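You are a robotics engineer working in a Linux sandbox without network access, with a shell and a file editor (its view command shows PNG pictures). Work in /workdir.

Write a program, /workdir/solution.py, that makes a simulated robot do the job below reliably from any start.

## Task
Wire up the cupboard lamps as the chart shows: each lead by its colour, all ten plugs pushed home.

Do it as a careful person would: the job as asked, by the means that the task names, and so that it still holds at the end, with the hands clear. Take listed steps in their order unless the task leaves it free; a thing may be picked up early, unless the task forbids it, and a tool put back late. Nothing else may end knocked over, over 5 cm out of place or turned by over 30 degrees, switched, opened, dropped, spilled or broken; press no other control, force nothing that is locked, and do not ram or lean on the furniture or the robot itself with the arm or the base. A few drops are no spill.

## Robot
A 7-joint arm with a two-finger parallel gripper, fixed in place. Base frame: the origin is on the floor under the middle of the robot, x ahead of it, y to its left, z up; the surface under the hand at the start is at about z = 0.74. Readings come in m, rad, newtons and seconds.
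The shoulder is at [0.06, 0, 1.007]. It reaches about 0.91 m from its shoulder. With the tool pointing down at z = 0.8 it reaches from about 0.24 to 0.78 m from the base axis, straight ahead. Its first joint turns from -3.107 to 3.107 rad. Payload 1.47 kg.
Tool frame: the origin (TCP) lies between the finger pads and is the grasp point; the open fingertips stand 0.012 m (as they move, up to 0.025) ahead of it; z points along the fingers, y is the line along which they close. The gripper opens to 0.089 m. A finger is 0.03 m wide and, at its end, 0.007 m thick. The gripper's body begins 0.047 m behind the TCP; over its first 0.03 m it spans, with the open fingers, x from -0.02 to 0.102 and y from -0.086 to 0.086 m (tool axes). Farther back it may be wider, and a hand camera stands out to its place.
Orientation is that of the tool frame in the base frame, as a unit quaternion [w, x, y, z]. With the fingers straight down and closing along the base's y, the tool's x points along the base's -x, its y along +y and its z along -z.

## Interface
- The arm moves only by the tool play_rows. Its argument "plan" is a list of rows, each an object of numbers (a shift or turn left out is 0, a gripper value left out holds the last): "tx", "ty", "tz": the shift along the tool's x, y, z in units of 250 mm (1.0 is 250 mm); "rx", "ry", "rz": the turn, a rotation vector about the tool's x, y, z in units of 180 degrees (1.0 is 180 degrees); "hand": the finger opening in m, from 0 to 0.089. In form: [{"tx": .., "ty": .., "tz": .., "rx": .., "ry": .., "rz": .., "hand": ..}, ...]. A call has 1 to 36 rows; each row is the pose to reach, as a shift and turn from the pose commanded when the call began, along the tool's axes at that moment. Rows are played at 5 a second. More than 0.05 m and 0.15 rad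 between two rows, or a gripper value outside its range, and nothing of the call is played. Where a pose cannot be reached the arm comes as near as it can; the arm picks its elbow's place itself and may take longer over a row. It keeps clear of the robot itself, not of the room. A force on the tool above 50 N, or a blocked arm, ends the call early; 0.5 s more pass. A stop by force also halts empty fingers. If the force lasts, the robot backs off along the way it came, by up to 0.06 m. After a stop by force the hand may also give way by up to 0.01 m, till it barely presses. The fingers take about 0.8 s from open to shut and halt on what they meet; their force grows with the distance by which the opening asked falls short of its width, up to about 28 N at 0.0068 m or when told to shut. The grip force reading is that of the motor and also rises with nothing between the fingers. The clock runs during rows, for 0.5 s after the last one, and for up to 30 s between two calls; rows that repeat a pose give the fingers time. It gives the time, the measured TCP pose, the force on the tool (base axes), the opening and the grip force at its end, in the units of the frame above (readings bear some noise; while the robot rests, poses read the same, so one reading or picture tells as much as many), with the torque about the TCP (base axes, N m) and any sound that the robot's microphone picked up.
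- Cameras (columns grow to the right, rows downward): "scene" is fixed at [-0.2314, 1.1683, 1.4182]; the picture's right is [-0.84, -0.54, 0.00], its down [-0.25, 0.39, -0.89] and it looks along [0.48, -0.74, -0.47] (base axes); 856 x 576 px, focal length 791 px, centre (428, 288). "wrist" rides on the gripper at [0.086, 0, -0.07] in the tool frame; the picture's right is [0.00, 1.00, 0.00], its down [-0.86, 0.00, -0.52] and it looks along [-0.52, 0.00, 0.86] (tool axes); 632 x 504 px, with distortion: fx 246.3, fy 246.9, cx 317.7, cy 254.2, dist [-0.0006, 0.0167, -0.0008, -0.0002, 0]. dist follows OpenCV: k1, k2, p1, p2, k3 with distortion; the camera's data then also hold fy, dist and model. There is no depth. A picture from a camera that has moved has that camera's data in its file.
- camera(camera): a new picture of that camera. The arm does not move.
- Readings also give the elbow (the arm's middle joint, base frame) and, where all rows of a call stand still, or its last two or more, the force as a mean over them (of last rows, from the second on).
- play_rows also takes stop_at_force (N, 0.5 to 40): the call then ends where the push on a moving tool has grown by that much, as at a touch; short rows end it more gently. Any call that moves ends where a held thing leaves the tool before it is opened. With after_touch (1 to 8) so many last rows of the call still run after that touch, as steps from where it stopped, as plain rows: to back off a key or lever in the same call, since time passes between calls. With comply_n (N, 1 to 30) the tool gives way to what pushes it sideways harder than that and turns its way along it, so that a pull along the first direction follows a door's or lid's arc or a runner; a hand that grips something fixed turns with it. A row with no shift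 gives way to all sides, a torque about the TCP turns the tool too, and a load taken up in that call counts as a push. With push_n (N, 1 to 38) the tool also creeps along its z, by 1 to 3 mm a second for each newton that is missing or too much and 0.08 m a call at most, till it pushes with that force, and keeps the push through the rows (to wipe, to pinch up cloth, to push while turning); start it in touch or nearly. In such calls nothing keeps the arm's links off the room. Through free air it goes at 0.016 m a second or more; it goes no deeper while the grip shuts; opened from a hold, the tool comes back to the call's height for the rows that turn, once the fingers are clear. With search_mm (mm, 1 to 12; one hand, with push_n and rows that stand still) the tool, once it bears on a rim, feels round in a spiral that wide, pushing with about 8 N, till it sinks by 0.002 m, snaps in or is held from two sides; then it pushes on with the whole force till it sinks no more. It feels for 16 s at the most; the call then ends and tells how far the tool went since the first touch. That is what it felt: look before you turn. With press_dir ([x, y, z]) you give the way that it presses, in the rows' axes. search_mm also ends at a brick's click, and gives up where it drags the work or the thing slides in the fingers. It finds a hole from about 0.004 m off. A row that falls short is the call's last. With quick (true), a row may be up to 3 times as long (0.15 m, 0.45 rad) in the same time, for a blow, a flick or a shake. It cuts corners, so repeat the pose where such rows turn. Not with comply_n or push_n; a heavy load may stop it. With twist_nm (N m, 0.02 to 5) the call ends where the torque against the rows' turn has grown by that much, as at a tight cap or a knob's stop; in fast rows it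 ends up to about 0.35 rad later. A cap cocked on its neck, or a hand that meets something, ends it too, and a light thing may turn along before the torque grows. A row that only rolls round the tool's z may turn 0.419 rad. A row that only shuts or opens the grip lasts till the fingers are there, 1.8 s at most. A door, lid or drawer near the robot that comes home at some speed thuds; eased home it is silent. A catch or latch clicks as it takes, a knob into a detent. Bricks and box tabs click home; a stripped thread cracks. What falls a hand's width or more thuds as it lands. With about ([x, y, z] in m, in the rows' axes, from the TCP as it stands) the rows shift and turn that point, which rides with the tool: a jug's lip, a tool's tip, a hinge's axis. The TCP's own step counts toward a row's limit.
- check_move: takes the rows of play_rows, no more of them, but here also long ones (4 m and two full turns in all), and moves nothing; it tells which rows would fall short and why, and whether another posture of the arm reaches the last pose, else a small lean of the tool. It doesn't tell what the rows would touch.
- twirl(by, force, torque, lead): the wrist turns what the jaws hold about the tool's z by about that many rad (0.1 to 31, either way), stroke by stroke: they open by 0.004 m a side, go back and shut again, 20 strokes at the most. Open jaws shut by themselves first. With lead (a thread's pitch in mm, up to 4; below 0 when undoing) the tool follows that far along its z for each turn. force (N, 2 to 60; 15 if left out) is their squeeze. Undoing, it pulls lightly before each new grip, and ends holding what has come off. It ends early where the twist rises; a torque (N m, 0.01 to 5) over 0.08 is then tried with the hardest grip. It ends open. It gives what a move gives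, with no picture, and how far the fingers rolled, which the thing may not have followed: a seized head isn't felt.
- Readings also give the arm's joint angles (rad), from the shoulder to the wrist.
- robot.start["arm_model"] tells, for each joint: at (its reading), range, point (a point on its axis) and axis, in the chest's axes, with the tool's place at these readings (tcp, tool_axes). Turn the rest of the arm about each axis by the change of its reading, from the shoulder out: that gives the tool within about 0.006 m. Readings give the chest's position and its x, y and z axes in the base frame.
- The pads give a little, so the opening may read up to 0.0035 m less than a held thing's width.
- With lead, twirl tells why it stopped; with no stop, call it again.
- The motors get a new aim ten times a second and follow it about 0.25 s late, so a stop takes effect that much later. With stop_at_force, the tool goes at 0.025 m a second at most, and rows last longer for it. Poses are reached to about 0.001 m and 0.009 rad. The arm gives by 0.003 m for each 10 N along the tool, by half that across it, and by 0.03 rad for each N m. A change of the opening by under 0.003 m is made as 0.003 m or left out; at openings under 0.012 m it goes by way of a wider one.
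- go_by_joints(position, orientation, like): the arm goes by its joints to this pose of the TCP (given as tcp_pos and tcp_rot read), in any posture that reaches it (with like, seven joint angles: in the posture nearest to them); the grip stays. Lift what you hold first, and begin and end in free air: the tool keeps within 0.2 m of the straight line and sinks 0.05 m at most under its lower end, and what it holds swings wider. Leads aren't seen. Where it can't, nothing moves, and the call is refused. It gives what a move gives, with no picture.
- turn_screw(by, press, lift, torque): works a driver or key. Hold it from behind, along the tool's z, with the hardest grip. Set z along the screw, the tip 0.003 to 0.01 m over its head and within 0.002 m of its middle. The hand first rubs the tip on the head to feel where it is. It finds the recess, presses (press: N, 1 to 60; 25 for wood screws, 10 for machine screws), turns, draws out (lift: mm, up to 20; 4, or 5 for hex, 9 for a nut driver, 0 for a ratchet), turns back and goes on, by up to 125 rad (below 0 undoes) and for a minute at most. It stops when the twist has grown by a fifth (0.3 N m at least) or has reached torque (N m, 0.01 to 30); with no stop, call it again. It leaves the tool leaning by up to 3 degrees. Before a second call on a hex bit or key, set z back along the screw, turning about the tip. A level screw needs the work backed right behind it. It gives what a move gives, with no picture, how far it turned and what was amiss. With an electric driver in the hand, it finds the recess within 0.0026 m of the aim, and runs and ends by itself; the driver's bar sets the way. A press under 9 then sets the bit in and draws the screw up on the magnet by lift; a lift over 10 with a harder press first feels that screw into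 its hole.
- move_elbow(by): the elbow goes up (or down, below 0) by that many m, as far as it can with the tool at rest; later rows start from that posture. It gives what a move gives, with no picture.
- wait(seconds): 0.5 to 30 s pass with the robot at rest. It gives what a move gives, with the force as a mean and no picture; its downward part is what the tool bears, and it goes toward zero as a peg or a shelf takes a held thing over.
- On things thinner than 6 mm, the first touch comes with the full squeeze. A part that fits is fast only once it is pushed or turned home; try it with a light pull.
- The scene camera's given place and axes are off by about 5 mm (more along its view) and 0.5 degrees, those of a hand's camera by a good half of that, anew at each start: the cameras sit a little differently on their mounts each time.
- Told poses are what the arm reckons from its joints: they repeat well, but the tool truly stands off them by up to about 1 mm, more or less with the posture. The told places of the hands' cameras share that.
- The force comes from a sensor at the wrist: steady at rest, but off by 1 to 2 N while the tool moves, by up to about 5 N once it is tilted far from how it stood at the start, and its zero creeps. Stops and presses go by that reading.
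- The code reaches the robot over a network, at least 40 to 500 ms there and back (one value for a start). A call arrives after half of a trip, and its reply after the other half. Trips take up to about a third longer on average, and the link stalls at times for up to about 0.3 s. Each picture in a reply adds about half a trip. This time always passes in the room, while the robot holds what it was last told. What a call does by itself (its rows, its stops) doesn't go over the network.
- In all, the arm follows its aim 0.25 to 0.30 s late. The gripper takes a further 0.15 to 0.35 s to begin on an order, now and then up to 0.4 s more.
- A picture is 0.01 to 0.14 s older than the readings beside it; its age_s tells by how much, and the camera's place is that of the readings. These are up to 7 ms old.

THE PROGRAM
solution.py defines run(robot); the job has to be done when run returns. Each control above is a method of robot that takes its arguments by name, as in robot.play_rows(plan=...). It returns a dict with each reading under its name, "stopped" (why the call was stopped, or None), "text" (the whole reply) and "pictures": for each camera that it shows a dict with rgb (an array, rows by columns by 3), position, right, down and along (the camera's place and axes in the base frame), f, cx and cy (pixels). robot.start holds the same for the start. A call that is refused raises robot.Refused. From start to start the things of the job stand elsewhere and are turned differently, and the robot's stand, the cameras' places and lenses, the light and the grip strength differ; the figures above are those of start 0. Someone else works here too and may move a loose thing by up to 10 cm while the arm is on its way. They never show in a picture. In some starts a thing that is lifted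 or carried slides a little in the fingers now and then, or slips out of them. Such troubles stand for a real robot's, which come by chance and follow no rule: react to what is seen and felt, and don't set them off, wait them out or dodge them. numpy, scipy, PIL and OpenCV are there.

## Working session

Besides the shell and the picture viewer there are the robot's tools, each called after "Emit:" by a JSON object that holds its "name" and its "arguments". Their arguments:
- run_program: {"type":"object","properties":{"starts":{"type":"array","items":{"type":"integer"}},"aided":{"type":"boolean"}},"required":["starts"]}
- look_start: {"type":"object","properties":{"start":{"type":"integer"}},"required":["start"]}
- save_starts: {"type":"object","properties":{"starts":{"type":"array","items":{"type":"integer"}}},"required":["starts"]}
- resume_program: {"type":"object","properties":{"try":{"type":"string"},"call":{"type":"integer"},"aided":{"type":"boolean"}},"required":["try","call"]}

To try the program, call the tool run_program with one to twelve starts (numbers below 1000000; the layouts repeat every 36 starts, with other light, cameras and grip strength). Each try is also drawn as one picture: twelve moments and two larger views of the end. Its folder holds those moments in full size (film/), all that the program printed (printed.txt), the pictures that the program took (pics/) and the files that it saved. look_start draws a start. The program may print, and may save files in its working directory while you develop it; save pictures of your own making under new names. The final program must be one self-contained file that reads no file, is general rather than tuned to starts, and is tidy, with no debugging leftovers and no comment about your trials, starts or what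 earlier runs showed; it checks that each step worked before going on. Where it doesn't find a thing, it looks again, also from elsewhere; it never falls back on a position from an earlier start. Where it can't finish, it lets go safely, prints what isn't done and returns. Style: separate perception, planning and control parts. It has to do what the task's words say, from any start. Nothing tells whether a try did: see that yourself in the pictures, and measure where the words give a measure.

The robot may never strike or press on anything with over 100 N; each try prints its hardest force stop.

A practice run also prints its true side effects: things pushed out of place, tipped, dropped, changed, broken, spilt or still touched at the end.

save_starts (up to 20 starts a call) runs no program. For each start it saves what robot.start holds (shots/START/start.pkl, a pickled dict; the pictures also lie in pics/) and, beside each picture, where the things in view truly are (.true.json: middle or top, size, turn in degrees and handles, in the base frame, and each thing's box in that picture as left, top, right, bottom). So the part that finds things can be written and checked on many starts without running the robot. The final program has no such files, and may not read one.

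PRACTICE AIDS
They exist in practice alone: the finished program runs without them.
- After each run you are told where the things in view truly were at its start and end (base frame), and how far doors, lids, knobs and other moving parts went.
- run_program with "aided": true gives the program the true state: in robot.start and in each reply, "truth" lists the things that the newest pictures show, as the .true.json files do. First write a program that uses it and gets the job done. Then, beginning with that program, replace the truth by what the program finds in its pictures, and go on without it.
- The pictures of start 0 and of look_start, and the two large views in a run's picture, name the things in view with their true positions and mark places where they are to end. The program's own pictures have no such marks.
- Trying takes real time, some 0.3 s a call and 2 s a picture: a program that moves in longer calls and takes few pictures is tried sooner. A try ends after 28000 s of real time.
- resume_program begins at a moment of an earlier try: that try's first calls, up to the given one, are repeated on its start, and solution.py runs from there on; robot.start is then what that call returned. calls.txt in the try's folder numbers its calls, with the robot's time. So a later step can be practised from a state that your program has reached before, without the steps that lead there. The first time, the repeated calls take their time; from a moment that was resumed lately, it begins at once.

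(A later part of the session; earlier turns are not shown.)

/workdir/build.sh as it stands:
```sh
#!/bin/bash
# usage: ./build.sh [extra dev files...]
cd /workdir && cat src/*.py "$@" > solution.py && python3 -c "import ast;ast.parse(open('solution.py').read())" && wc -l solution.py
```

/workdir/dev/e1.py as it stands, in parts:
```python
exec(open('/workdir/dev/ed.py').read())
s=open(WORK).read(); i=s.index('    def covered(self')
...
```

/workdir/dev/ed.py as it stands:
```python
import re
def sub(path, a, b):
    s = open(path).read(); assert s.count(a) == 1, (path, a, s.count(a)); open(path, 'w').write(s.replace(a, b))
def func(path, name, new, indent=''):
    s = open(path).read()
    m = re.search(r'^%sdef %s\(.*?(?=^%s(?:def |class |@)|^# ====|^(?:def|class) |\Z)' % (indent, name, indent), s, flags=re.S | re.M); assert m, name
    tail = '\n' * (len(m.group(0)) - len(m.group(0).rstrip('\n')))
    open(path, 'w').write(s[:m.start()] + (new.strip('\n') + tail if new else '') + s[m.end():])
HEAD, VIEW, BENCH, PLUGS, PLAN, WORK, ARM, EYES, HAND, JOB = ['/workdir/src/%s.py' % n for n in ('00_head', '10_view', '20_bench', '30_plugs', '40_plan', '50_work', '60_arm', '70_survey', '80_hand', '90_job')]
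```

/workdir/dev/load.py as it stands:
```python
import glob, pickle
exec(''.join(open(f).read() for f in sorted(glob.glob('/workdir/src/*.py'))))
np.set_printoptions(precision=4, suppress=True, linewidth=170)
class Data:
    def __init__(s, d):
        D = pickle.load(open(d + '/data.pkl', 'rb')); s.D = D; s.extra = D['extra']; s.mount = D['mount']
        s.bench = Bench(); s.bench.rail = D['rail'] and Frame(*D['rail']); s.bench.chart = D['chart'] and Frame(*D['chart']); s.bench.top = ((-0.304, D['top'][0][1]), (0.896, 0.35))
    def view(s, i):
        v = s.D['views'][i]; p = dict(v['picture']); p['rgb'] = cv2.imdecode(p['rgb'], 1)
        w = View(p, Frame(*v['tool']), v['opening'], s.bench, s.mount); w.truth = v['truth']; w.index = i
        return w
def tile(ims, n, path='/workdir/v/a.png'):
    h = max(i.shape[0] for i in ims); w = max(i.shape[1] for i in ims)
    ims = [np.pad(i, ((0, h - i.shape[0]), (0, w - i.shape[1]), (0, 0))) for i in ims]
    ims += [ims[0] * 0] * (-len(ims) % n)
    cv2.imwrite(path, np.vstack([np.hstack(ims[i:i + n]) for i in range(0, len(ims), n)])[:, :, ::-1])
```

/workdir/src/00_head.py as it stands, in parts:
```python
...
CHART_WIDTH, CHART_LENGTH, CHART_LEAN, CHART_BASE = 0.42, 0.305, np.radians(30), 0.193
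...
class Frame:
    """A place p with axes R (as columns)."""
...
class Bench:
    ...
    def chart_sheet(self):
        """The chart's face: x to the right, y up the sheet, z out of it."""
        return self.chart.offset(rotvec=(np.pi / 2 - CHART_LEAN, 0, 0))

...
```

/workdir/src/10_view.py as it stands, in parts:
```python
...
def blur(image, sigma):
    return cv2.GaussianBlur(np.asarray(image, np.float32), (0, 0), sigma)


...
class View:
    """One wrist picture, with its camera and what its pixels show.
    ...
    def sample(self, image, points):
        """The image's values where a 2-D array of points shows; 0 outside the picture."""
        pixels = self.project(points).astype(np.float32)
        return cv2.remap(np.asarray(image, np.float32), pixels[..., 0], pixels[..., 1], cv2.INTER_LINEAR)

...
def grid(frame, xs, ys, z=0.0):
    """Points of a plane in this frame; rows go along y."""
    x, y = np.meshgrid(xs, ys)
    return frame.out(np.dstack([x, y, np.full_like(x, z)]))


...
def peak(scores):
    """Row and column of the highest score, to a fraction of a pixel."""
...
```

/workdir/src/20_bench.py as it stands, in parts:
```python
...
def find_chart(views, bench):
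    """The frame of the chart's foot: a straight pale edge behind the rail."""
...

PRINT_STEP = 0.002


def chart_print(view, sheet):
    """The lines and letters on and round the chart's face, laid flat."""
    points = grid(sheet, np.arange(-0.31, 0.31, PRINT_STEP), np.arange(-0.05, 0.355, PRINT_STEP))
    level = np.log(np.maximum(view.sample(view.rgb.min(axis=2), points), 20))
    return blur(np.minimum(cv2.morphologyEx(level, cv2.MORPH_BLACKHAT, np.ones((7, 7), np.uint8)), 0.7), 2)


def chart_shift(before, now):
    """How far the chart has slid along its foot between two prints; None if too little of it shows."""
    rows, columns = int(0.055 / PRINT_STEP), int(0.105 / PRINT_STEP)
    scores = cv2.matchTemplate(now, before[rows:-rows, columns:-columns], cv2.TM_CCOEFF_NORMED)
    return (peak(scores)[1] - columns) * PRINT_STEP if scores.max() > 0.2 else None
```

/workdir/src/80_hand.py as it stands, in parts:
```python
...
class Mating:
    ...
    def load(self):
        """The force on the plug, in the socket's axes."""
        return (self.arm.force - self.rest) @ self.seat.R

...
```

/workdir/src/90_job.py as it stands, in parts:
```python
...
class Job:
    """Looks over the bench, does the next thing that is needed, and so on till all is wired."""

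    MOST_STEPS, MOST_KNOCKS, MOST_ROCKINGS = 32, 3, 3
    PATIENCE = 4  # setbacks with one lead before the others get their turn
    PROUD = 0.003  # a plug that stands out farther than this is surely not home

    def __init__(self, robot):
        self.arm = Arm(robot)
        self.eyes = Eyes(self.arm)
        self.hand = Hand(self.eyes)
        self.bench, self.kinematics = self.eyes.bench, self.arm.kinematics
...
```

View /workdir/v/a.png

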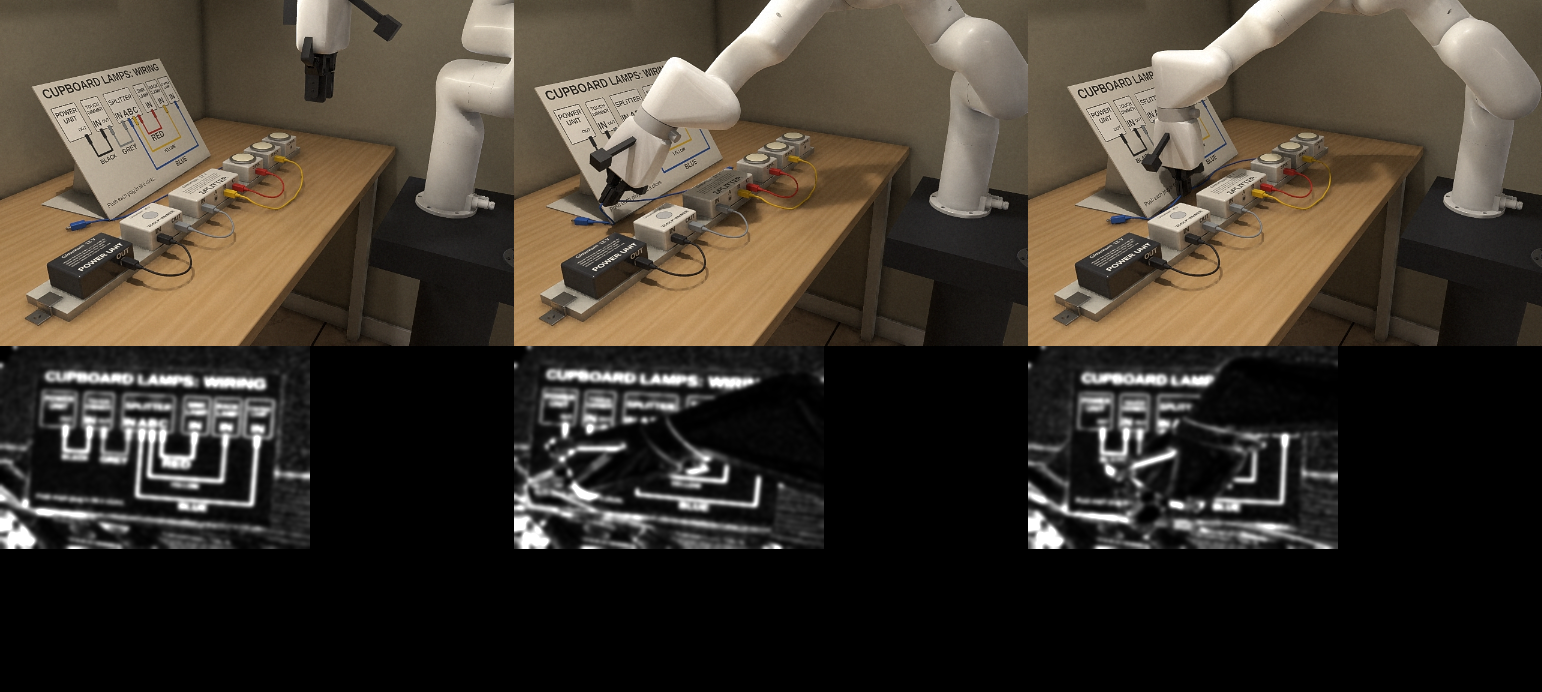

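```bash
cd /workdir; python3 dev/lg.py 046_start365 420 660 | grep -v view | awk '{print $1,$2,$3,$7,$11,$13,$16,$17,$18,$19,$20}' | cut -c1-100 | awk 'NR<14 || NR%4==0 || /stop|SETB/' | tail -50; python3 dev/lg.py 046_start365 645 660 | cut -c1-200
```

```text
#420 play 6 ypr w q     
#422 play 8 ypr w q     
#424 play 8 ypr w q     
#426 play 8 ypr w q     
#428 go_b 0 ypr w q     
#430 go_b 0 ypr w q     
#431 play 4 ypr w q     
#432 play 4 ypr w q     
#433 play 8 [.7904,.173,.7683] [.4,-.3,.4] .0221 ["stopped in row 8: force
#434 play 2 ypr w q     
#435 play 1 ypr w q     
#436 play 5 ypr w q     
#437 play 33 [.7982,.0224,.8326] [.1,.4,-.4] .0013     
#443 play 4 [.7926,-.01,.8326] [.6,.5,-.7] .0013     
#450 play 4 [.7942,.1993,.7824] [.3,-1,.3] .0003     
#457 play 4 [.7943,.0007,.8318] [.4,.7,-.3] .0     
#465 play 4 [.7863,-.0424,.8331] [.3,.7,-.3] .0     
#472 play 4 [.7939,.1998,.7822] [.2,-1.1,.2] .0     
#479 play 4 [.7865,-.042,.8326] [.2,.3,-.1] .0     
#487 play 36 [.788,.1008,.7989] [-.1,-.3,.3] .0     
#494 play 36 [.7886,.0352,.8159] [-.1,-.3,.3] .0     
#501 play 4 [.7792,-.0862,.8332] [.1,.6,-.2] .0     
#508 play 4 [.7966,.2103,.7824] [-.2,-1.4,.3] .0     
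#515 play 4 [.779,-.0855,.8326] [.2,.5,-.3] .0     
#522 play 4 [.7944,.1995,.7821] [.2,-1,.3] .0     
#529 play 26 [.7814,-.0742,.8322] [.1,.7,-.1] .0     
#537 play 36 [.7863,.0685,.804] [-.2,-.4,.5] .0     
#544 play 36 [.7871,.0459,.8103] [0,.1,.1] .0     
#551 play 4 [.7734,-.1173,.832] [.4,.5,-.1] .0     
#558 play 4 [.7954,.2098,.7823] [.2,-1.1,.1] .0     
#565 play 34 [.7757,-.1068,.8322] [.4,.6,0] .0     
#573 play 36 [.7831,.0378,.8073] [.3,-.5,.4] .0     
#580 play 36 [.7863,.0536,.8074] [0,-.1,0] .0     
#587 play 4 [.7671,-.1502,.8324] [.1,.8,0] .0     
#593 play 4 [.798,.2201,.7823] [.2,-1.2,.1] .0     
#600 play 36 [.7734,-.1096,.8284] [.3,.8,-.1] .0     
#607 play 4 [.7653,-.1611,.8321] [.3,.8,.1] .0     
#613 play 4 [.8004,.2315,.7825] [.1,-1.4,.1] .0     
#620 play 36 [.7726,-.0997,.827] [.1,.2,0] .0     
#627 play 4 [.7637,-.1719,.8324] [.4,.4,-.3] .0     
#633 play 4 [.8019,.2423,.7816] [-.1,-1.2,.3] .0     
#640 play 36 [.7726,-.0909,.8244] [-.1,-.4,-.3] .0     
#647 play 36 [.7803,.0056,.8114] [0,-.8,.2] .0     
#653 play 4 [.8061,.2638,.7828] [-.3,-1.6,0] .0     
#655 play 36 [.7976,.1776,.7933] [-.5,-.6,.2] .0 ['stopped in row 18: the
! step SETBACK could       
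#657 play 5 ypr w q     
  #645 play 4 {12.0} t 1110.6 [.7644,-.1715,.8318] ypr [-100.2,-.5,8.4] F [0,.2,-.1] w .0 q [-.1,1,-.2,1,.2,1,1.4] 
  #647 play 36 {12.0} t 1118.9 [.7803,.0056,.8114] ypr [-99.9,5,14.6] F [0,-.8,.2] w .0 q [.1,.9,-.1,1.3,.2,.7,1.6] 
  #648 play 36 {12.0} t 1126.8 [.797,.183,.7897] ypr [-98.3,10.5,20.9] F [.3,-1,.5] w .0 q [.3,1,-.1,1.2,.2,.5,1.9] 
  #649 play 13 {12.0} t 1130.1 [.8022,.2423,.7825] ypr [-97.7,11.7,22.9] F [.1,-1.5,.1] w .0 q [.4,1.1,-.1,1.1,.2,.5,2] 
  #651 play 4 {12.0} t 1131.9 [.8043,.2531,.7833] ypr [-97.6,12.4,23.2] F [-.1,-1.5,.1] w .0 q [.4,1.1,-.1,1.1,.2,.5,2] 
  #653 play 4 {12.0} t 1133.6 [.8061,.2638,.7828] ypr [-97.6,12.4,23.2] F [-.3,-1.6,0] w .0 q [.4,1.1,-.1,1,.2,.5,2] 
  #655 play 36 {12.0} t 1138.1 [.7976,.1776,.7933] ypr [-98.7,9.9,19.8] F [-.5,-.6,.2] w .0 q [.3,1,-.1,1.2,.2,.6,1.9] ['stopped in row 18: the held thing left the tool; the commanded pose is now the 
! step  SETBACK the pinched cord could not be moved
  #656 play 1  t 1139.6 [.7978,.1776,.7931] ypr [-98.7,9.9,19.8] F [-.2,-.6,.1] w .0221 q [.3,1,-.1,1.2,.2,.6,1.9] 
  #657 play 5  t 1141.2 [.778,.1716,.8441] ypr [-98.6,9.8,19.8] F [-.2,-.7,.6] w .0221 q [.3,.8,-.1,1.4,.2,.6,1.9] 
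  #658 play 2  t 1142.3 [.7778,.1714,.8648] ypr [-98.6,9.9,19.9] F [-.2,-.6,.1] w .0221 q [.3,.8,-.1,1.3,.2,.6,1.9] 
  #659 go_b 0  t 1144.4 [.5034,.4924,.9609] ypr [-.1,-.3,-.1] F [0,-.4,.1] w .0221 q [.8,.7,0,1,-0,1.4,.8] 
  #660 view 85
```

View /workdir/runs/046_start365/film.png

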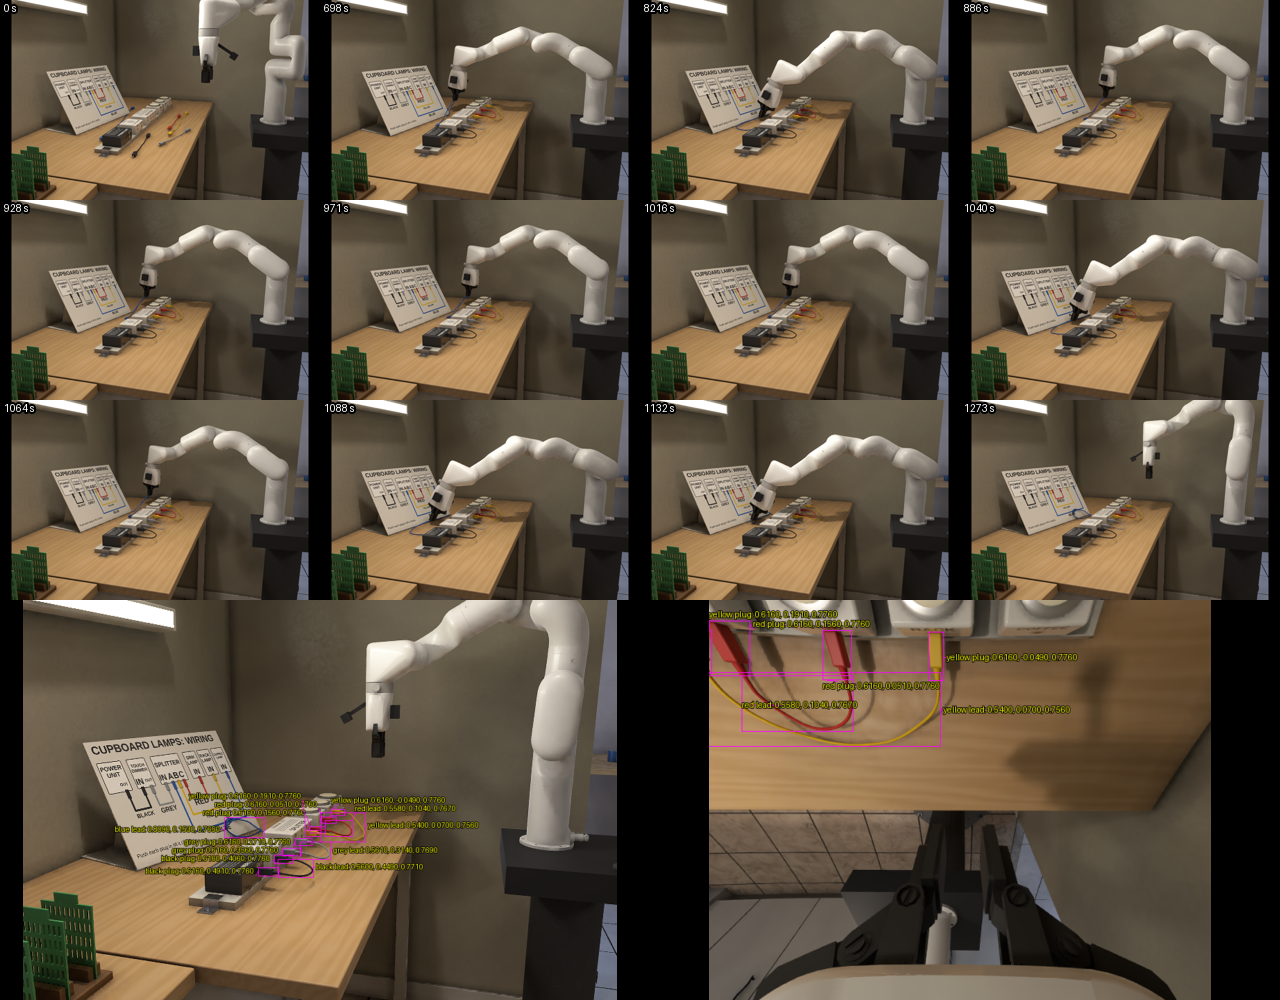

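```bash
cd /workdir; cat > dev/cs2.py <<'E'
import sys, json, re
exec(open('/workdir/dev/load.py').read())
def new_shift(before, now, full=False):
    size, rise, reach = (round(length / PRINT_STEP) for length in (0.06, 0.03, 0.08))
    votes = 0.0
    for row, column in product(range(35, 150, size // 2), range(54, 230, size // 2)):
        patch = before[row:row + size, column:column + size]
        if patch.std() > 0.03:
            around = now[row - rise:row + size + rise, column - reach:column + size + reach]
            votes = votes + np.maximum(cv2.matchTemplate(around, patch, cv2.TM_CCOEFF_NORMED) - 0.7, 0.0)
    votes = blur(votes, 1.5)
    x = peak(votes)[1]
    other = votes[:, np.abs(np.arange(votes.shape[1]) - x) > 7].max()
    return (x - reach) * PRINT_STEP, votes.max(), other
for run in sys.argv[1:]:
    d=Data('/workdir/runs/'+run)
    fs=sorted(glob.glob(f'/workdir/runs/{run}/pics/*_scene.png'), key=lambda f:int(f.split('/')[-1].split('_')[0]))[1:]
    def V(f):
        j=json.load(open(f[:-4]+'.json')); j['rgb']=cv2.imread(f)[:,:,::-1]
        return View(j,Frame(np.zeros(3),np.eye(3)),0.02,d.bench,np.zeros(6))
    vs=[d.view(i) for i in range(3)]
    d.bench.chart=None; ch=find_chart(vs,d.bench); d.bench.chart=ch or Frame(*d.D['chart'])
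    sheet=d.bench.chart_sheet(); P=[chart_print(V(f),sheet) for f in fs[:46]]
    print(run, ch is not None, P[0].shape)
    print(' '.join('%s/%.0f(%.1f,%.1f)'%('-' if (o:=chart_shift(P[0],p)) is None else '%.0f'%(1000*o), 1000*(n:=new_shift(P[0],p))[0], n[1], n[2]) for p in P))
E
python3 dev/cs2.py 046_start384 046_start365 033_start96 033_start68 040_start60
```

```text
046_start384 True (203, 310)
0/0(16.7,2.6) -23/-24(3.7,1.0) 3/6(5.1,1.1) 13/16(4.2,1.2) 10/13(9.5,3.0) 9/12(9.8,3.5) -24/-24(4.1,1.1) -89/22(3.0,1.1) -21/-21(4.0,1.0) -93/17(3.0,1.2) -84/26(2.8,1.3) -41/30(2.7,1.2) -41/30(2.8,1.4) -40/30(2.9,1.4) -3/31(2.9,1.5) -/25(1.6,1.0) -/25(1.6,1.0) -/25(1.5,1.0) -/25(1.4,1.1) -/25(1.3,1.0) -/25(1.4,1.0) -/25(1.4,1.0) 20/24(1.4,1.0) 20/24(1.2,0.9) -/24(1.0,1.0) -/26(1.1,0.9) -/29(1.2,0.8) -/29(1.2,0.7) -/31(1.3,0.7)
046_start365 True (203, 310)
0/0(18.0,2.8) -0/-0(17.7,2.6) 2/2(17.1,2.8) 9/10(14.4,3.1) 19/20(11.9,3.8) 1/-0(14.2,2.8) -7/-9(11.3,3.8) -15/-18(9.4,5.7) -25/-29(7.8,5.6) -22/-24(9.5,5.8) -18/-19(11.5,3.4) -12/-13(14.5,2.7) -6/-7(16.7,2.5) 1/2(16.9,2.5) 10/11(15.4,2.7) 19/20(13.5,2.7) -5/-6(12.2,3.4) -14/-17(9.5,4.9) -23/-26(8.3,5.7) -7/-8(14.5,2.6) -1/-1(16.8,2.5) 7/7(17.1,2.5) 16/16(16.0,2.8) 24/25(14.0,2.9) -3/-4(11.4,3.8) -12/-14(9.1,5.2) -20/-24(7.6,5.0) -3/-4(13.8,2.8) 4/3(16.1,2.3) 11/11(16.5,2.4) 20/21(15.6,2.5) -3/-4(10.7,3.0) -11/-14(8.9,4.7) -17/-21(7.8,5.2) -5/-7(11.2,3.6) 2/1(14.0,2.5) 9/9(16.1,2.5) 17/17(16.6,2.3) -0/-2(11.1,4.0) -9/-12(9.0,4.6) -14/-18(7.8,5.0) -19/-24(7.0,5.3) -6/-8(10.4,3.6) 1/0(13.2,2.9) 8/8(15.7,2.4) 16/16(16.7,2.5)
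033_start96 True (203, 310)
-0/0(16.9,2.5) -9/-10(5.6,1.2) -14/-15(5.2,1.2) -21/-22(4.5,1.2) 1/5(4.3,1.4) 15/17(3.7,1.8) -5/-4(5.2,1.0) -11/-11(6.1,1.2) -20/-20(6.3,1.2) -1/2(4.3,2.2) 11/12(3.8,1.6) 16/17(3.9,1.5) -3/-1(2.6,2.2) -3/-1(2.5,2.2) -2/-1(2.6,2.3) -2/10(2.7,2.4) -3/10(3.0,2.1) -4/10(3.1,2.1) -3/10(3.1,2.4) 7/10(3.2,2.4) 7/11(3.3,2.4) 8/11(3.6,2.4) -4/12(3.8,2.4) 9/12(3.9,2.6) 9/14(4.0,2.6) 10/14(4.1,2.7) 10/14(4.1,2.7)
033_start68 True (203, 310)
0/-0(17.8,2.4) 17/18(12.9,2.3) -3/-3(13.0,2.1) -10/-11(11.8,2.1) -19/-19(10.2,2.0) 1/1(16.4,2.4) 8/9(16.0,2.3) 16/17(14.6,2.3) -2/-2(13.1,2.0) -11/-11(11.7,2.0) -19/-20(10.4,2.0) -8/-9(15.1,2.2) -0/-0(16.6,2.3) 8/8(15.9,2.4) 18/18(15.1,2.4) -2/-2(13.4,2.2) -10/-10(11.9,2.1) -17/-18(10.6,2.0) -8/-9(14.4,2.3) -2/-2(16.0,2.2) 7/8(16.1,2.2) 15/16(15.5,2.2) 25/26(14.3,2.3) -1/-2(12.6,2.1) -9/-10(10.9,1.9) -18/-18(9.5,2.0) -5/-5(14.0,2.2) 2/2(16.0,2.3) 10/10(16.8,2.4) 18/18(16.2,2.4) 0/0(12.8,2.0) -7/-8(11.4,1.8) -15/-16(10.1,1.7) -24/-24(8.5,2.0) -15/-16(11.4,2.1) -8/-9(13.5,2.1) -1/-1(15.0,2.2) 6/6(16.2,2.1) 13/13(16.1,2.2) 22/23(15.8,2.4) -2/-2(11.5,1.8) -10/-10(9.7,1.7) -18/-19(8.7,1.8) -11/-12(11.3,2.1) -4/-5(13.2,2.0) 1/1(14.4,2.1)
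040_start60 True (203, 310)
0/-0(16.8,2.5) 3/3(6.4,1.1) 8/10(5.3,1.1) 8/10(5.4,1.1) 9/11(5.6,1.2) 9/11(6.1,1.4) 9/11(6.1,1.5) 11/13(6.2,1.6) 21/24(5.4,1.7) 20/21(4.2,1.8) 22/21(4.0,1.6) 22/22(3.9,1.4) 22/22(3.9,1.5) 20/22(3.7,1.5) 20/22(3.5,1.5) 20/22(3.4,1.3) 20/22(3.3,1.1) 20/22(3.3,1.3) 20/22(3.2,1.3) 21/23(2.9,1.1) 21/23(2.8,1.0) 22/24(3.1,0.9) 22/24(3.6,1.0) 21/24(3.8,1.1) 22/24(3.8,1.3) 22/24(4.0,1.4) 22/24(4.3,1.4) 22/24(4.3,1.5) 22/25(4.4,1.5) 22/24(4.8,1.7) 21/24(4.9,1.8) 20/24(4.8,1.8) 19/24(4.8,2.0) 19/24(4.8,1.5) 18/24(4.7,1.5)
```

```bash
cd /workdir; python3 - <<'E'
exec(open('/workdir/dev/ed.py').read())
s=open(BENCH).read()
i=s.index('PRINT_STEP = 0.002')
s=s[:i]+'''PRINT_STEP = 0.002
PRINT_MARGINS = (15, 40)  # rows and columns beyond the chart's face


def chart_print(view, sheet):
    """The lines and letters on and round the chart's face, laid flat."""
    above, beside = np.multiply(PRINT_MARGINS, PRINT_STEP)
    xs = np.arange(-CHART_WIDTH / 2 - beside, CHART_WIDTH / 2 + beside, PRINT_STEP)
    points = grid(sheet, xs, np.arange(-above, CHART_LENGTH + above, PRINT_STEP))
    level = np.log(np.maximum(view.sample(view.rgb.min(axis=2), points), 20))
    return blur(np.minimum(cv2.morphologyEx(level, cv2.MORPH_BLACKHAT, np.ones((7, 7), np.uint8)), 0.7), 2)


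def chart_shift(before, now):
    """How far the chart has slid along its foot between two prints; None if too little of it shows.

    The arm may hide much of it, so it is sought patch by patch, and only good matches count.
    """
    (rows, columns), size = PRINT_MARGINS, 30
    face, votes = before[rows:-rows, columns:-columns], np.zeros((2 * rows + 1, 2 * columns + 1))
    for row, column in product(*(range(0, length - size + 1, size // 2) for length in face.shape)):
        patch = face[row:row + size, column:column + size]
        if patch.std() > 0.03:
            around = now[row:row + size + 2 * rows, column:column + size + 2 * columns]
            votes += np.maximum(cv2.matchTemplate(around, patch, cv2.TM_CCOEFF_NORMED) - 0.7, 0.0)
    votes = blur(votes, 1.5)
    return (peak(votes)[1] - columns) * PRINT_STEP if votes.max() > 1.0 else None


'''
open(BENCH,'w').write(s)
sub(JOB,"MOST_ROCKINGS = 32, 3, 3","MOST_ROCKINGS = 32, 3, 4")
E
python3 - <<'E'
s=open('/workdir/dev/cs2.py').read()
i=s.index("    print(' '.join(")
s=s[:i]+"    print(' '.join('-' if (o:=chart_shift(P[0],p)) is None else '%.0f'%(1000*o) for p in P))\n"
open('/workdir/dev/cs2.py','w').write(s)
E
python3 dev/cs2.py 046_start384 046_start365 033_start96 033_start68 040_start60 032_start60 033_start77
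```

```text
046_start384 True (183, 290)
0 -23 5 16 13 12 -24 21 -21 16 25 29 29 30 31 26 26 27 25 26 26 26 24 25 25 28 29 30 30
046_start365 True (183, 290)
-0 -0 2 10 20 -0 -8 -18 -28 -23 -19 -12 -6 1 10 19 -6 -15 -26 -8 -1 7 16 24 -4 -14 -22 -4 4 11 20 -3 -13 -20 -6 2 9 17 -2 -11 -17 -21 -7 1 8 16
033_start96 True (183, 290)
-0 -10 -14 -21 5 17 -5 -11 -20 2 13 17 -1 -1 -0 9 9 9 9 10 10 10 11 12 14 14 14
033_start68 True (183, 290)
-0 18 -3 -11 -20 1 8 17 -3 -12 -20 -9 -0 8 18 -2 -10 -18 -9 -2 7 15 26 -2 -10 -18 -5 2 10 18 0 -8 -16 -24 -16 -9 -1 6 13 23 -2 -10 -19 -12 -5 1
040_start60 True (183, 290)
0 3 9 10 10 10 11 13 24 21 21 21 21 22 22 22 22 22 22 22 23 23 23 24 24 24 24 24 24 24 24 24 24 24 24
032_start60 True (183, 290)
0 -11 -15 -24 2 14 14 14 14 22 16 16 16 16 17 18 18 18 18 19 19 19
033_start77 True (183, 290)
-0 -1 2 10 18 -1 -10 -19 -10 -3 5 14 24 2 -7 -17 -25 -11 -3 4 13 22 -3 -13 -22 -10 -3 5 13 21 -0 -10 -18 -25 -12 -2 4 12 21 -4 -14 -21 -9 -1 6 14
```

```bash
cd /workdir; ./build.sh; cp -r src dev/bak/src_final1; cp solution.py dev/bak/solution_final1.py; tail -5 solution.py; md5sum solution.py; python3 -c "
import secrets
n=[1000+secrets.randbelow(900000) for _ in range(12)]; print(n,[x%36 for x in n])"
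```

```text
2091 solution.py
        self.park(socket)


def run(robot):
    Job(robot).run()
0e340a8ab6eb2bfccfd680855ed5e5fa  solution.py
[653616, 103588, 621458, 652697, 235651, 869939, 376880, 710717, 495677, 732639, 572194, 345806] [0, 16, 26, 17, 31, 35, 32, 5, 29, 3, 10, 26]
```

Emit:
{"name": "run_program", "arguments": {"starts": [653616,103588,621458,652697,235651,869939]}}

```text
start 653616: the program ran to its end; ended at 785 s after 502 calls; force stops 0; side effects: none; picture: runs/047_start653616/film.png
truly, at the start (base frame, m): black lead middle [0.28, 0.359, 0.745]; black plug middle [0.32, 0.453, 0.747], turned -113.0 degrees; black plug middle [0.24, 0.266, 0.746], turned 156.0 degrees; grey lead middle [0.288, 0.427, 0.743]; grey plug middle [0.254, 0.523, 0.746], turned -63.0 degrees; grey plug middle [0.321, 0.33, 0.746], turned 133.0 degrees; red lead middle [0.345, 0.051, 0.743]; red plug middle [0.325, 0.161, 0.746], turned -99.0 degrees; red plug middle [0.357, -0.06, 0.746], turned -80.0 degrees; yellow lead middle [0.376, 0.033, 0.743]; yellow plug middle [0.374, 0.219, 0.746], turned -171.0 degrees; yellow plug middle [0.375, -0.154, 0.746], turned -131.0 degrees; blue lead middle [0.622, 0.186, 0.742]; blue plug middle [0.677, 0.452, 0.746], turned -180.0 degrees; blue plug middle [0.567, -0.08, 0.746], turned -153.0 degrees; wiring chart middle [0.735, 0.169, 0.873], turned -100.0 degrees
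truly, at the end (base frame, m): black lead middle [0.361, 0.449, 0.768]; black plug middle [0.416, 0.491, 0.776], turned -82.0 degrees; black plug middle [0.416, 0.406, 0.776], turned -74.0 degrees; grey lead middle [0.361, 0.314, 0.768]; grey plug middle [0.416, 0.271, 0.776], turned 8.0 degrees; grey plug middle [0.416, 0.356, 0.776], turned 91.0 degrees; red lead middle [0.358, 0.104, 0.767]; red plug middle [0.416, 0.051, 0.776], turned 52.0 degrees; red plug middle [0.415, 0.156, 0.776], turned 103.0 degrees; yellow lead middle [0.34, 0.074, 0.758]; yellow plug middle [0.416, 0.191, 0.776], turned -61.0 degrees; yellow plug middle [0.416, -0.049, 0.776], turned -90.0 degrees; blue lead middle [0.311, 0.04, 0.755]; blue plug middle [0.416, -0.149, 0.776], turned 90.0 degrees; blue plug middle [0.416, 0.226, 0.776], turned -142.0 degrees; basket divider middle [0.535, 0.884, 0.809], turned -90.0 degrees
All ten plugs are home.

start 103588: the program ran to its end; ended at 774 s after 493 calls; force stops 0; side effects: none; picture: runs/047_start103588/film.png
truly, at the start (base frame, m): black lead middle [0.474, 0.475, 0.743]; black plug middle [0.477, 0.577, 0.746], turned 88.0 degrees; black plug middle [0.472, 0.373, 0.746], turned 91.0 degrees; grey lead middle [0.468, 0.556, 0.746]; grey plug middle [0.439, 0.654, 0.746], turned -74.0 degrees; grey plug middle [0.512, 0.465, 0.747], turned -59.0 degrees; red lead middle [0.35, 0.276, 0.743]; red plug middle [0.329, 0.386, 0.746], turned -85.0 degrees; red plug middle [0.37, 0.166, 0.746], turned -81.0 degrees; yellow lead middle [0.421, 0.189, 0.743]; yellow plug middle [0.416, 0.376, 0.746], turned -173.0 degrees; yellow plug middle [0.426, 0.003, 0.746], turned -159.0 degrees; blue lead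 middle [0.693, 0.285, 0.742]; blue plug middle [0.655, 0.554, 0.746], turned -160.0 degrees; blue plug middle [0.732, 0.016, 0.746], turned -133.0 degrees
truly, at the end (base frame, m): black lead middle [0.46, 0.548, 0.771]; black plug middle [0.516, 0.591, 0.776], turned 90.0 degrees; black plug middle [0.516, 0.506, 0.776], turned 162.0 degrees; grey lead middle [0.461, 0.414, 0.767]; grey plug middle [0.516, 0.371, 0.776], turned -139.0 degrees; grey plug middle [0.515, 0.456, 0.775], turned 174.0 degrees; red lead middle [0.458, 0.204, 0.766]; red plug middle [0.516, 0.151, 0.776], turned 36.0 degrees; red plug middle [0.516, 0.256, 0.776], turned 62.0 degrees; yellow lead middle [0.439, 0.175, 0.757]; yellow plug middle [0.516, 0.051, 0.775], turned 90.0 degrees; yellow plug middle [0.515, 0.291, 0.775], turned 177.0 degrees; blue lead middle [0.411, 0.14, 0.754]; blue plug middle [0.516, -0.049, 0.776], turned 90.0 degrees; blue plug middle [0.515, 0.326, 0.775], turned 173.0 degrees; wiring chart middle [0.841, 0.407, 0.873], turned -91.0 degrees
All ten plugs are home.

start 621458: the program ran to its end; ended at 792 s after 499 calls; force stops 0; side effects: none; picture: runs/047_start621458/film.png
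truly, at the start (base frame, m): black lead middle [0.522, 0.381, 0.743]; black plug middle [0.516, 0.482, 0.746], turned -86.0 degrees; black plug middle [0.527, 0.279, 0.746], turned -85.0 degrees; grey lead middle [0.44, 0.37, 0.743]; grey plug middle [0.42, 0.47, 0.746], turned -79.0 degrees; grey plug middle [0.461, 0.271, 0.746], turned -81.0 degrees; red lead middle [0.443, 0.089, 0.743]; red plug middle [0.484, 0.193, 0.746], turned -117.0 degrees; red plug middle [0.402, -0.015, 0.746], turned -113.0 degrees; yellow lead middle [0.484, 0.007, 0.743]; yellow plug middle [0.531, 0.188, 0.746], turned 171.0 degrees; yellow plug middle [0.438, -0.174, 0.746], turned -175.0 degrees; blue lead middle [0.733, 0.167, 0.742]; blue plug middle [0.764, 0.437, 0.746], turned -174.0 degrees; blue plug middle [0.702, -0.103, 0.746], turned -148.0 degrees
truly, at the end (base frame, m): black lead middle [0.511, 0.399, 0.767]; black plug middle [0.565, 0.441, 0.776], turned 11.0 degrees; black plug middle [0.566, 0.356, 0.776], turned -131.0 degrees; grey lead middle [0.511, 0.264, 0.768]; grey plug middle [0.566, 0.221, 0.776], turned 81.0 degrees; grey plug middle [0.566, 0.306, 0.776], turned -105.0 degrees; red lead middle [0.508, 0.054, 0.767]; red plug middle [0.566, 0.001, 0.776], turned 68.0 degrees; red plug middle [0.566, 0.106, 0.776], turned -163.0 degrees; yellow lead middle [0.49, 0.021, 0.756]; yellow plug middle [0.566, 0.141, 0.776], turned -90.0 degrees; yellow plug middle [0.566, -0.099, 0.776], turned -153.0 degrees; blue lead middle [0.461, -0.008, 0.755]; blue plug middle [0.566, -0.199, 0.776], turned 90.0 degrees; blue plug middle [0.566, 0.176, 0.776], turned 142.0 degrees
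All ten plugs are home.

start 652697: the program ran to its end; ended at 817 s after 475 calls; force stops 0; side effects: none; picture: runs/047_start652697/film.png
truly, at the start (base frame, m): black lead middle [0.522, 0.562, 0.743]; black plug middle [0.545, 0.661, 0.746], turned -102.0 degrees; black plug middle [0.498, 0.463, 0.747], turned -102.0 degrees; grey lead middle [0.514, 0.481, 0.743]; grey plug middle [0.481, 0.577, 0.746], turned -71.0 degrees; grey plug middle [0.546, 0.384, 0.746], turned -74.0 degrees; red lead middle [0.512, 0.163, 0.743]; red plug middle [0.481, 0.27, 0.746], turned -79.0 degrees; red plug middle [0.544, 0.055, 0.746], turned -75.0 degrees; yellow lead middle [0.434, 0.137, 0.743]; yellow plug middle [0.406, 0.322, 0.746], turned -166.0 degrees; yellow plug middle [0.461, -0.048, 0.746], turned -151.0 degrees; blue lead middle [0.764, 0.275, 0.742]; blue plug middle [0.726, 0.545, 0.746], turned -160.0 degrees; blue plug middle [0.801, 0.006, 0.746], turned -134.0 degrees
truly, at the end (base frame, m): black lead middle [0.51, 0.499, 0.769]; black plug middle [0.565, 0.541, 0.777], turned 104.0 degrees; black plug middle [0.565, 0.456, 0.775], turned -171.0 degrees; grey lead middle [0.511, 0.364, 0.767]; grey plug middle [0.566, 0.321, 0.776], turned 81.0 degrees; grey plug middle [0.565, 0.406, 0.776], turned -178.0 degrees; red lead middle [0.508, 0.154, 0.767]; red plug middle [0.566, 0.206, 0.776], turned 137.0 degrees; red plug middle [0.566, 0.101, 0.776], turned 14.0 degrees; yellow lead middle [0.489, 0.125, 0.758]; yellow plug middle [0.566, 0.001, 0.776], turned 90.0 degrees; yellow plug middle [0.565, 0.241, 0.776], turned 170.0 degrees; blue lead middle [0.46, 0.091, 0.754]; blue plug middle [0.566, -0.099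, 0.775], turned 90.0 degrees; blue plug middle [0.566, 0.276, 0.776], turned 103.0 degrees
All ten plugs are home.

start 235651: the program ran to its end; ended at 872 s after 493 calls; force stops 0; side effects: none; picture: runs/047_start235651/film.png
truly, at the start (base frame, m): black lead middle [0.399, 0.369, 0.743]; black plug middle [0.344, 0.454, 0.746], turned -62.0 degrees; black plug middle [0.455, 0.284, 0.746], turned 125.0 degrees; grey lead middle [0.446, 0.4, 0.743]; grey plug middle [0.488, 0.493, 0.746], turned -117.0 degrees; grey plug middle [0.404, 0.307, 0.746], turned -117.0 degrees; red lead middle [0.463, 0.092, 0.743]; red plug middle [0.495, 0.199, 0.746], turned -125.0 degrees; red plug middle [0.42, -0.011, 0.746], turned -92.0 degrees; yellow lead middle [0.421, 0.055, 0.743]; yellow plug middle [0.369, 0.235, 0.746], turned 117.0 degrees; yellow plug middle [0.472, -0.124, 0.746], turned 138.0 degrees; blue lead middle [0.677, 0.251, 0.742]; blue plug middle [0.649, 0.522, 0.746], turned -162.0 degrees; blue plug middle [0.705, -0.019, 0.746], turned -136.0 degrees
truly, at the end (base frame, m): black lead middle [0.461, 0.448, 0.768]; black plug middle [0.516, 0.491, 0.776], turned -94.0 degrees; black plug middle [0.515, 0.406, 0.776], turned -8.0 degrees; grey lead middle [0.46, 0.314, 0.771]; grey plug middle [0.516, 0.356, 0.776], turned -90.0 degrees; grey plug middle [0.516, 0.271, 0.776], turned -90.0 degrees; red lead middle [0.458, 0.104, 0.767]; red plug middle [0.516, 0.051, 0.776], turned 2.0 degrees; red plug middle [0.516, 0.156, 0.776], turned -92.0 degrees; yellow lead middle [0.44, 0.076, 0.758]; yellow plug middle [0.516, -0.049, 0.776], turned 90.0 degrees; yellow plug middle [0.516, 0.191, 0.776],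 turned 91.0 degrees; blue lead middle [0.411, 0.04, 0.754]; blue plug middle [0.516, -0.149, 0.776], turned 90.0 degrees; blue plug middle [0.515, 0.226, 0.775], turned -178.0 degrees
All ten plugs are home.

start 869939: the program ran to its end; ended at 790 s after 483 calls; force stops 0; side effects: none; picture: runs/047_start869939/film.png
truly, at the start (base frame, m): black lead middle [0.302, 0.362, 0.744]; black plug middle [0.351, 0.451, 0.746], turned -36.0 degrees; black plug middle [0.252, 0.273, 0.747], turned -121.0 degrees; grey lead middle [0.299, 0.449, 0.743]; grey plug middle [0.285, 0.55, 0.746], turned 100.0 degrees; grey plug middle [0.312, 0.348, 0.746], turned 47.0 degrees; red lead middle [0.379, -0.003, 0.743]; red plug middle [0.37, 0.108, 0.746], turned -91.0 degrees; yellow lead middle [0.28, 0.162, 0.743]; yellow plug middle [0.259, 0.347, 0.746], turned 100.0 degrees; yellow plug middle [0.298, -0.024, 0.746], turned 142.0 degrees; blue lead middle [0.612, 0.2, 0.742]; blue plug middle [0.59, 0.47, 0.746], turned -113.0 degrees; blue plug middle [0.641, -0.07, 0.746], turned -104.0 degrees
truly, at the end (base frame, m): black lead middle [0.361, 0.448, 0.769]; black plug middle [0.416, 0.406, 0.776], turned 148.0 degrees; black plug middle [0.415, 0.491, 0.776], turned 17.0 degrees; grey lead middle [0.361, 0.314, 0.768]; grey plug middle [0.416, 0.356, 0.776], turned 139.0 degrees; grey plug middle [0.416, 0.271, 0.776], turned 24.0 degrees; red lead middle [0.359, 0.104, 0.766]; red plug middle [0.416, 0.051, 0.776], turned 65.0 degrees; red plug middle [0.416, 0.156, 0.776], turned -66.0 degrees; yellow lead middle [0.34, 0.071, 0.756]; yellow plug middle [0.416, 0.191, 0.776], turned -90.0 degrees; yellow plug middle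 [0.416, -0.049, 0.776], turned -114.0 degrees; blue lead middle [0.312, 0.041, 0.754]; blue plug middle [0.416, 0.226, 0.776], turned -42.0 degrees; blue plug middle [0.416, -0.149, 0.776], turned -90.0 degrees; basket divider middle [0.535, 0.884, 0.809], turned -90.0 degrees
All ten plugs are home.
```

```bash
cd /workdir; md5sum solution.py dev/bak/solution_final1.py; cat runs/047_*/printed.txt
```

```text
0e340a8ab6eb2bfccfd680855ed5e5fa  solution.py
0e340a8ab6eb2bfccfd680855ed5e5fa  dev/bak/solution_final1.py
All ten plugs are home.
All ten plugs are home.
All ten plugs are home.
All ten plugs are home.
All ten plugs are home.
All ten plugs are home.
```

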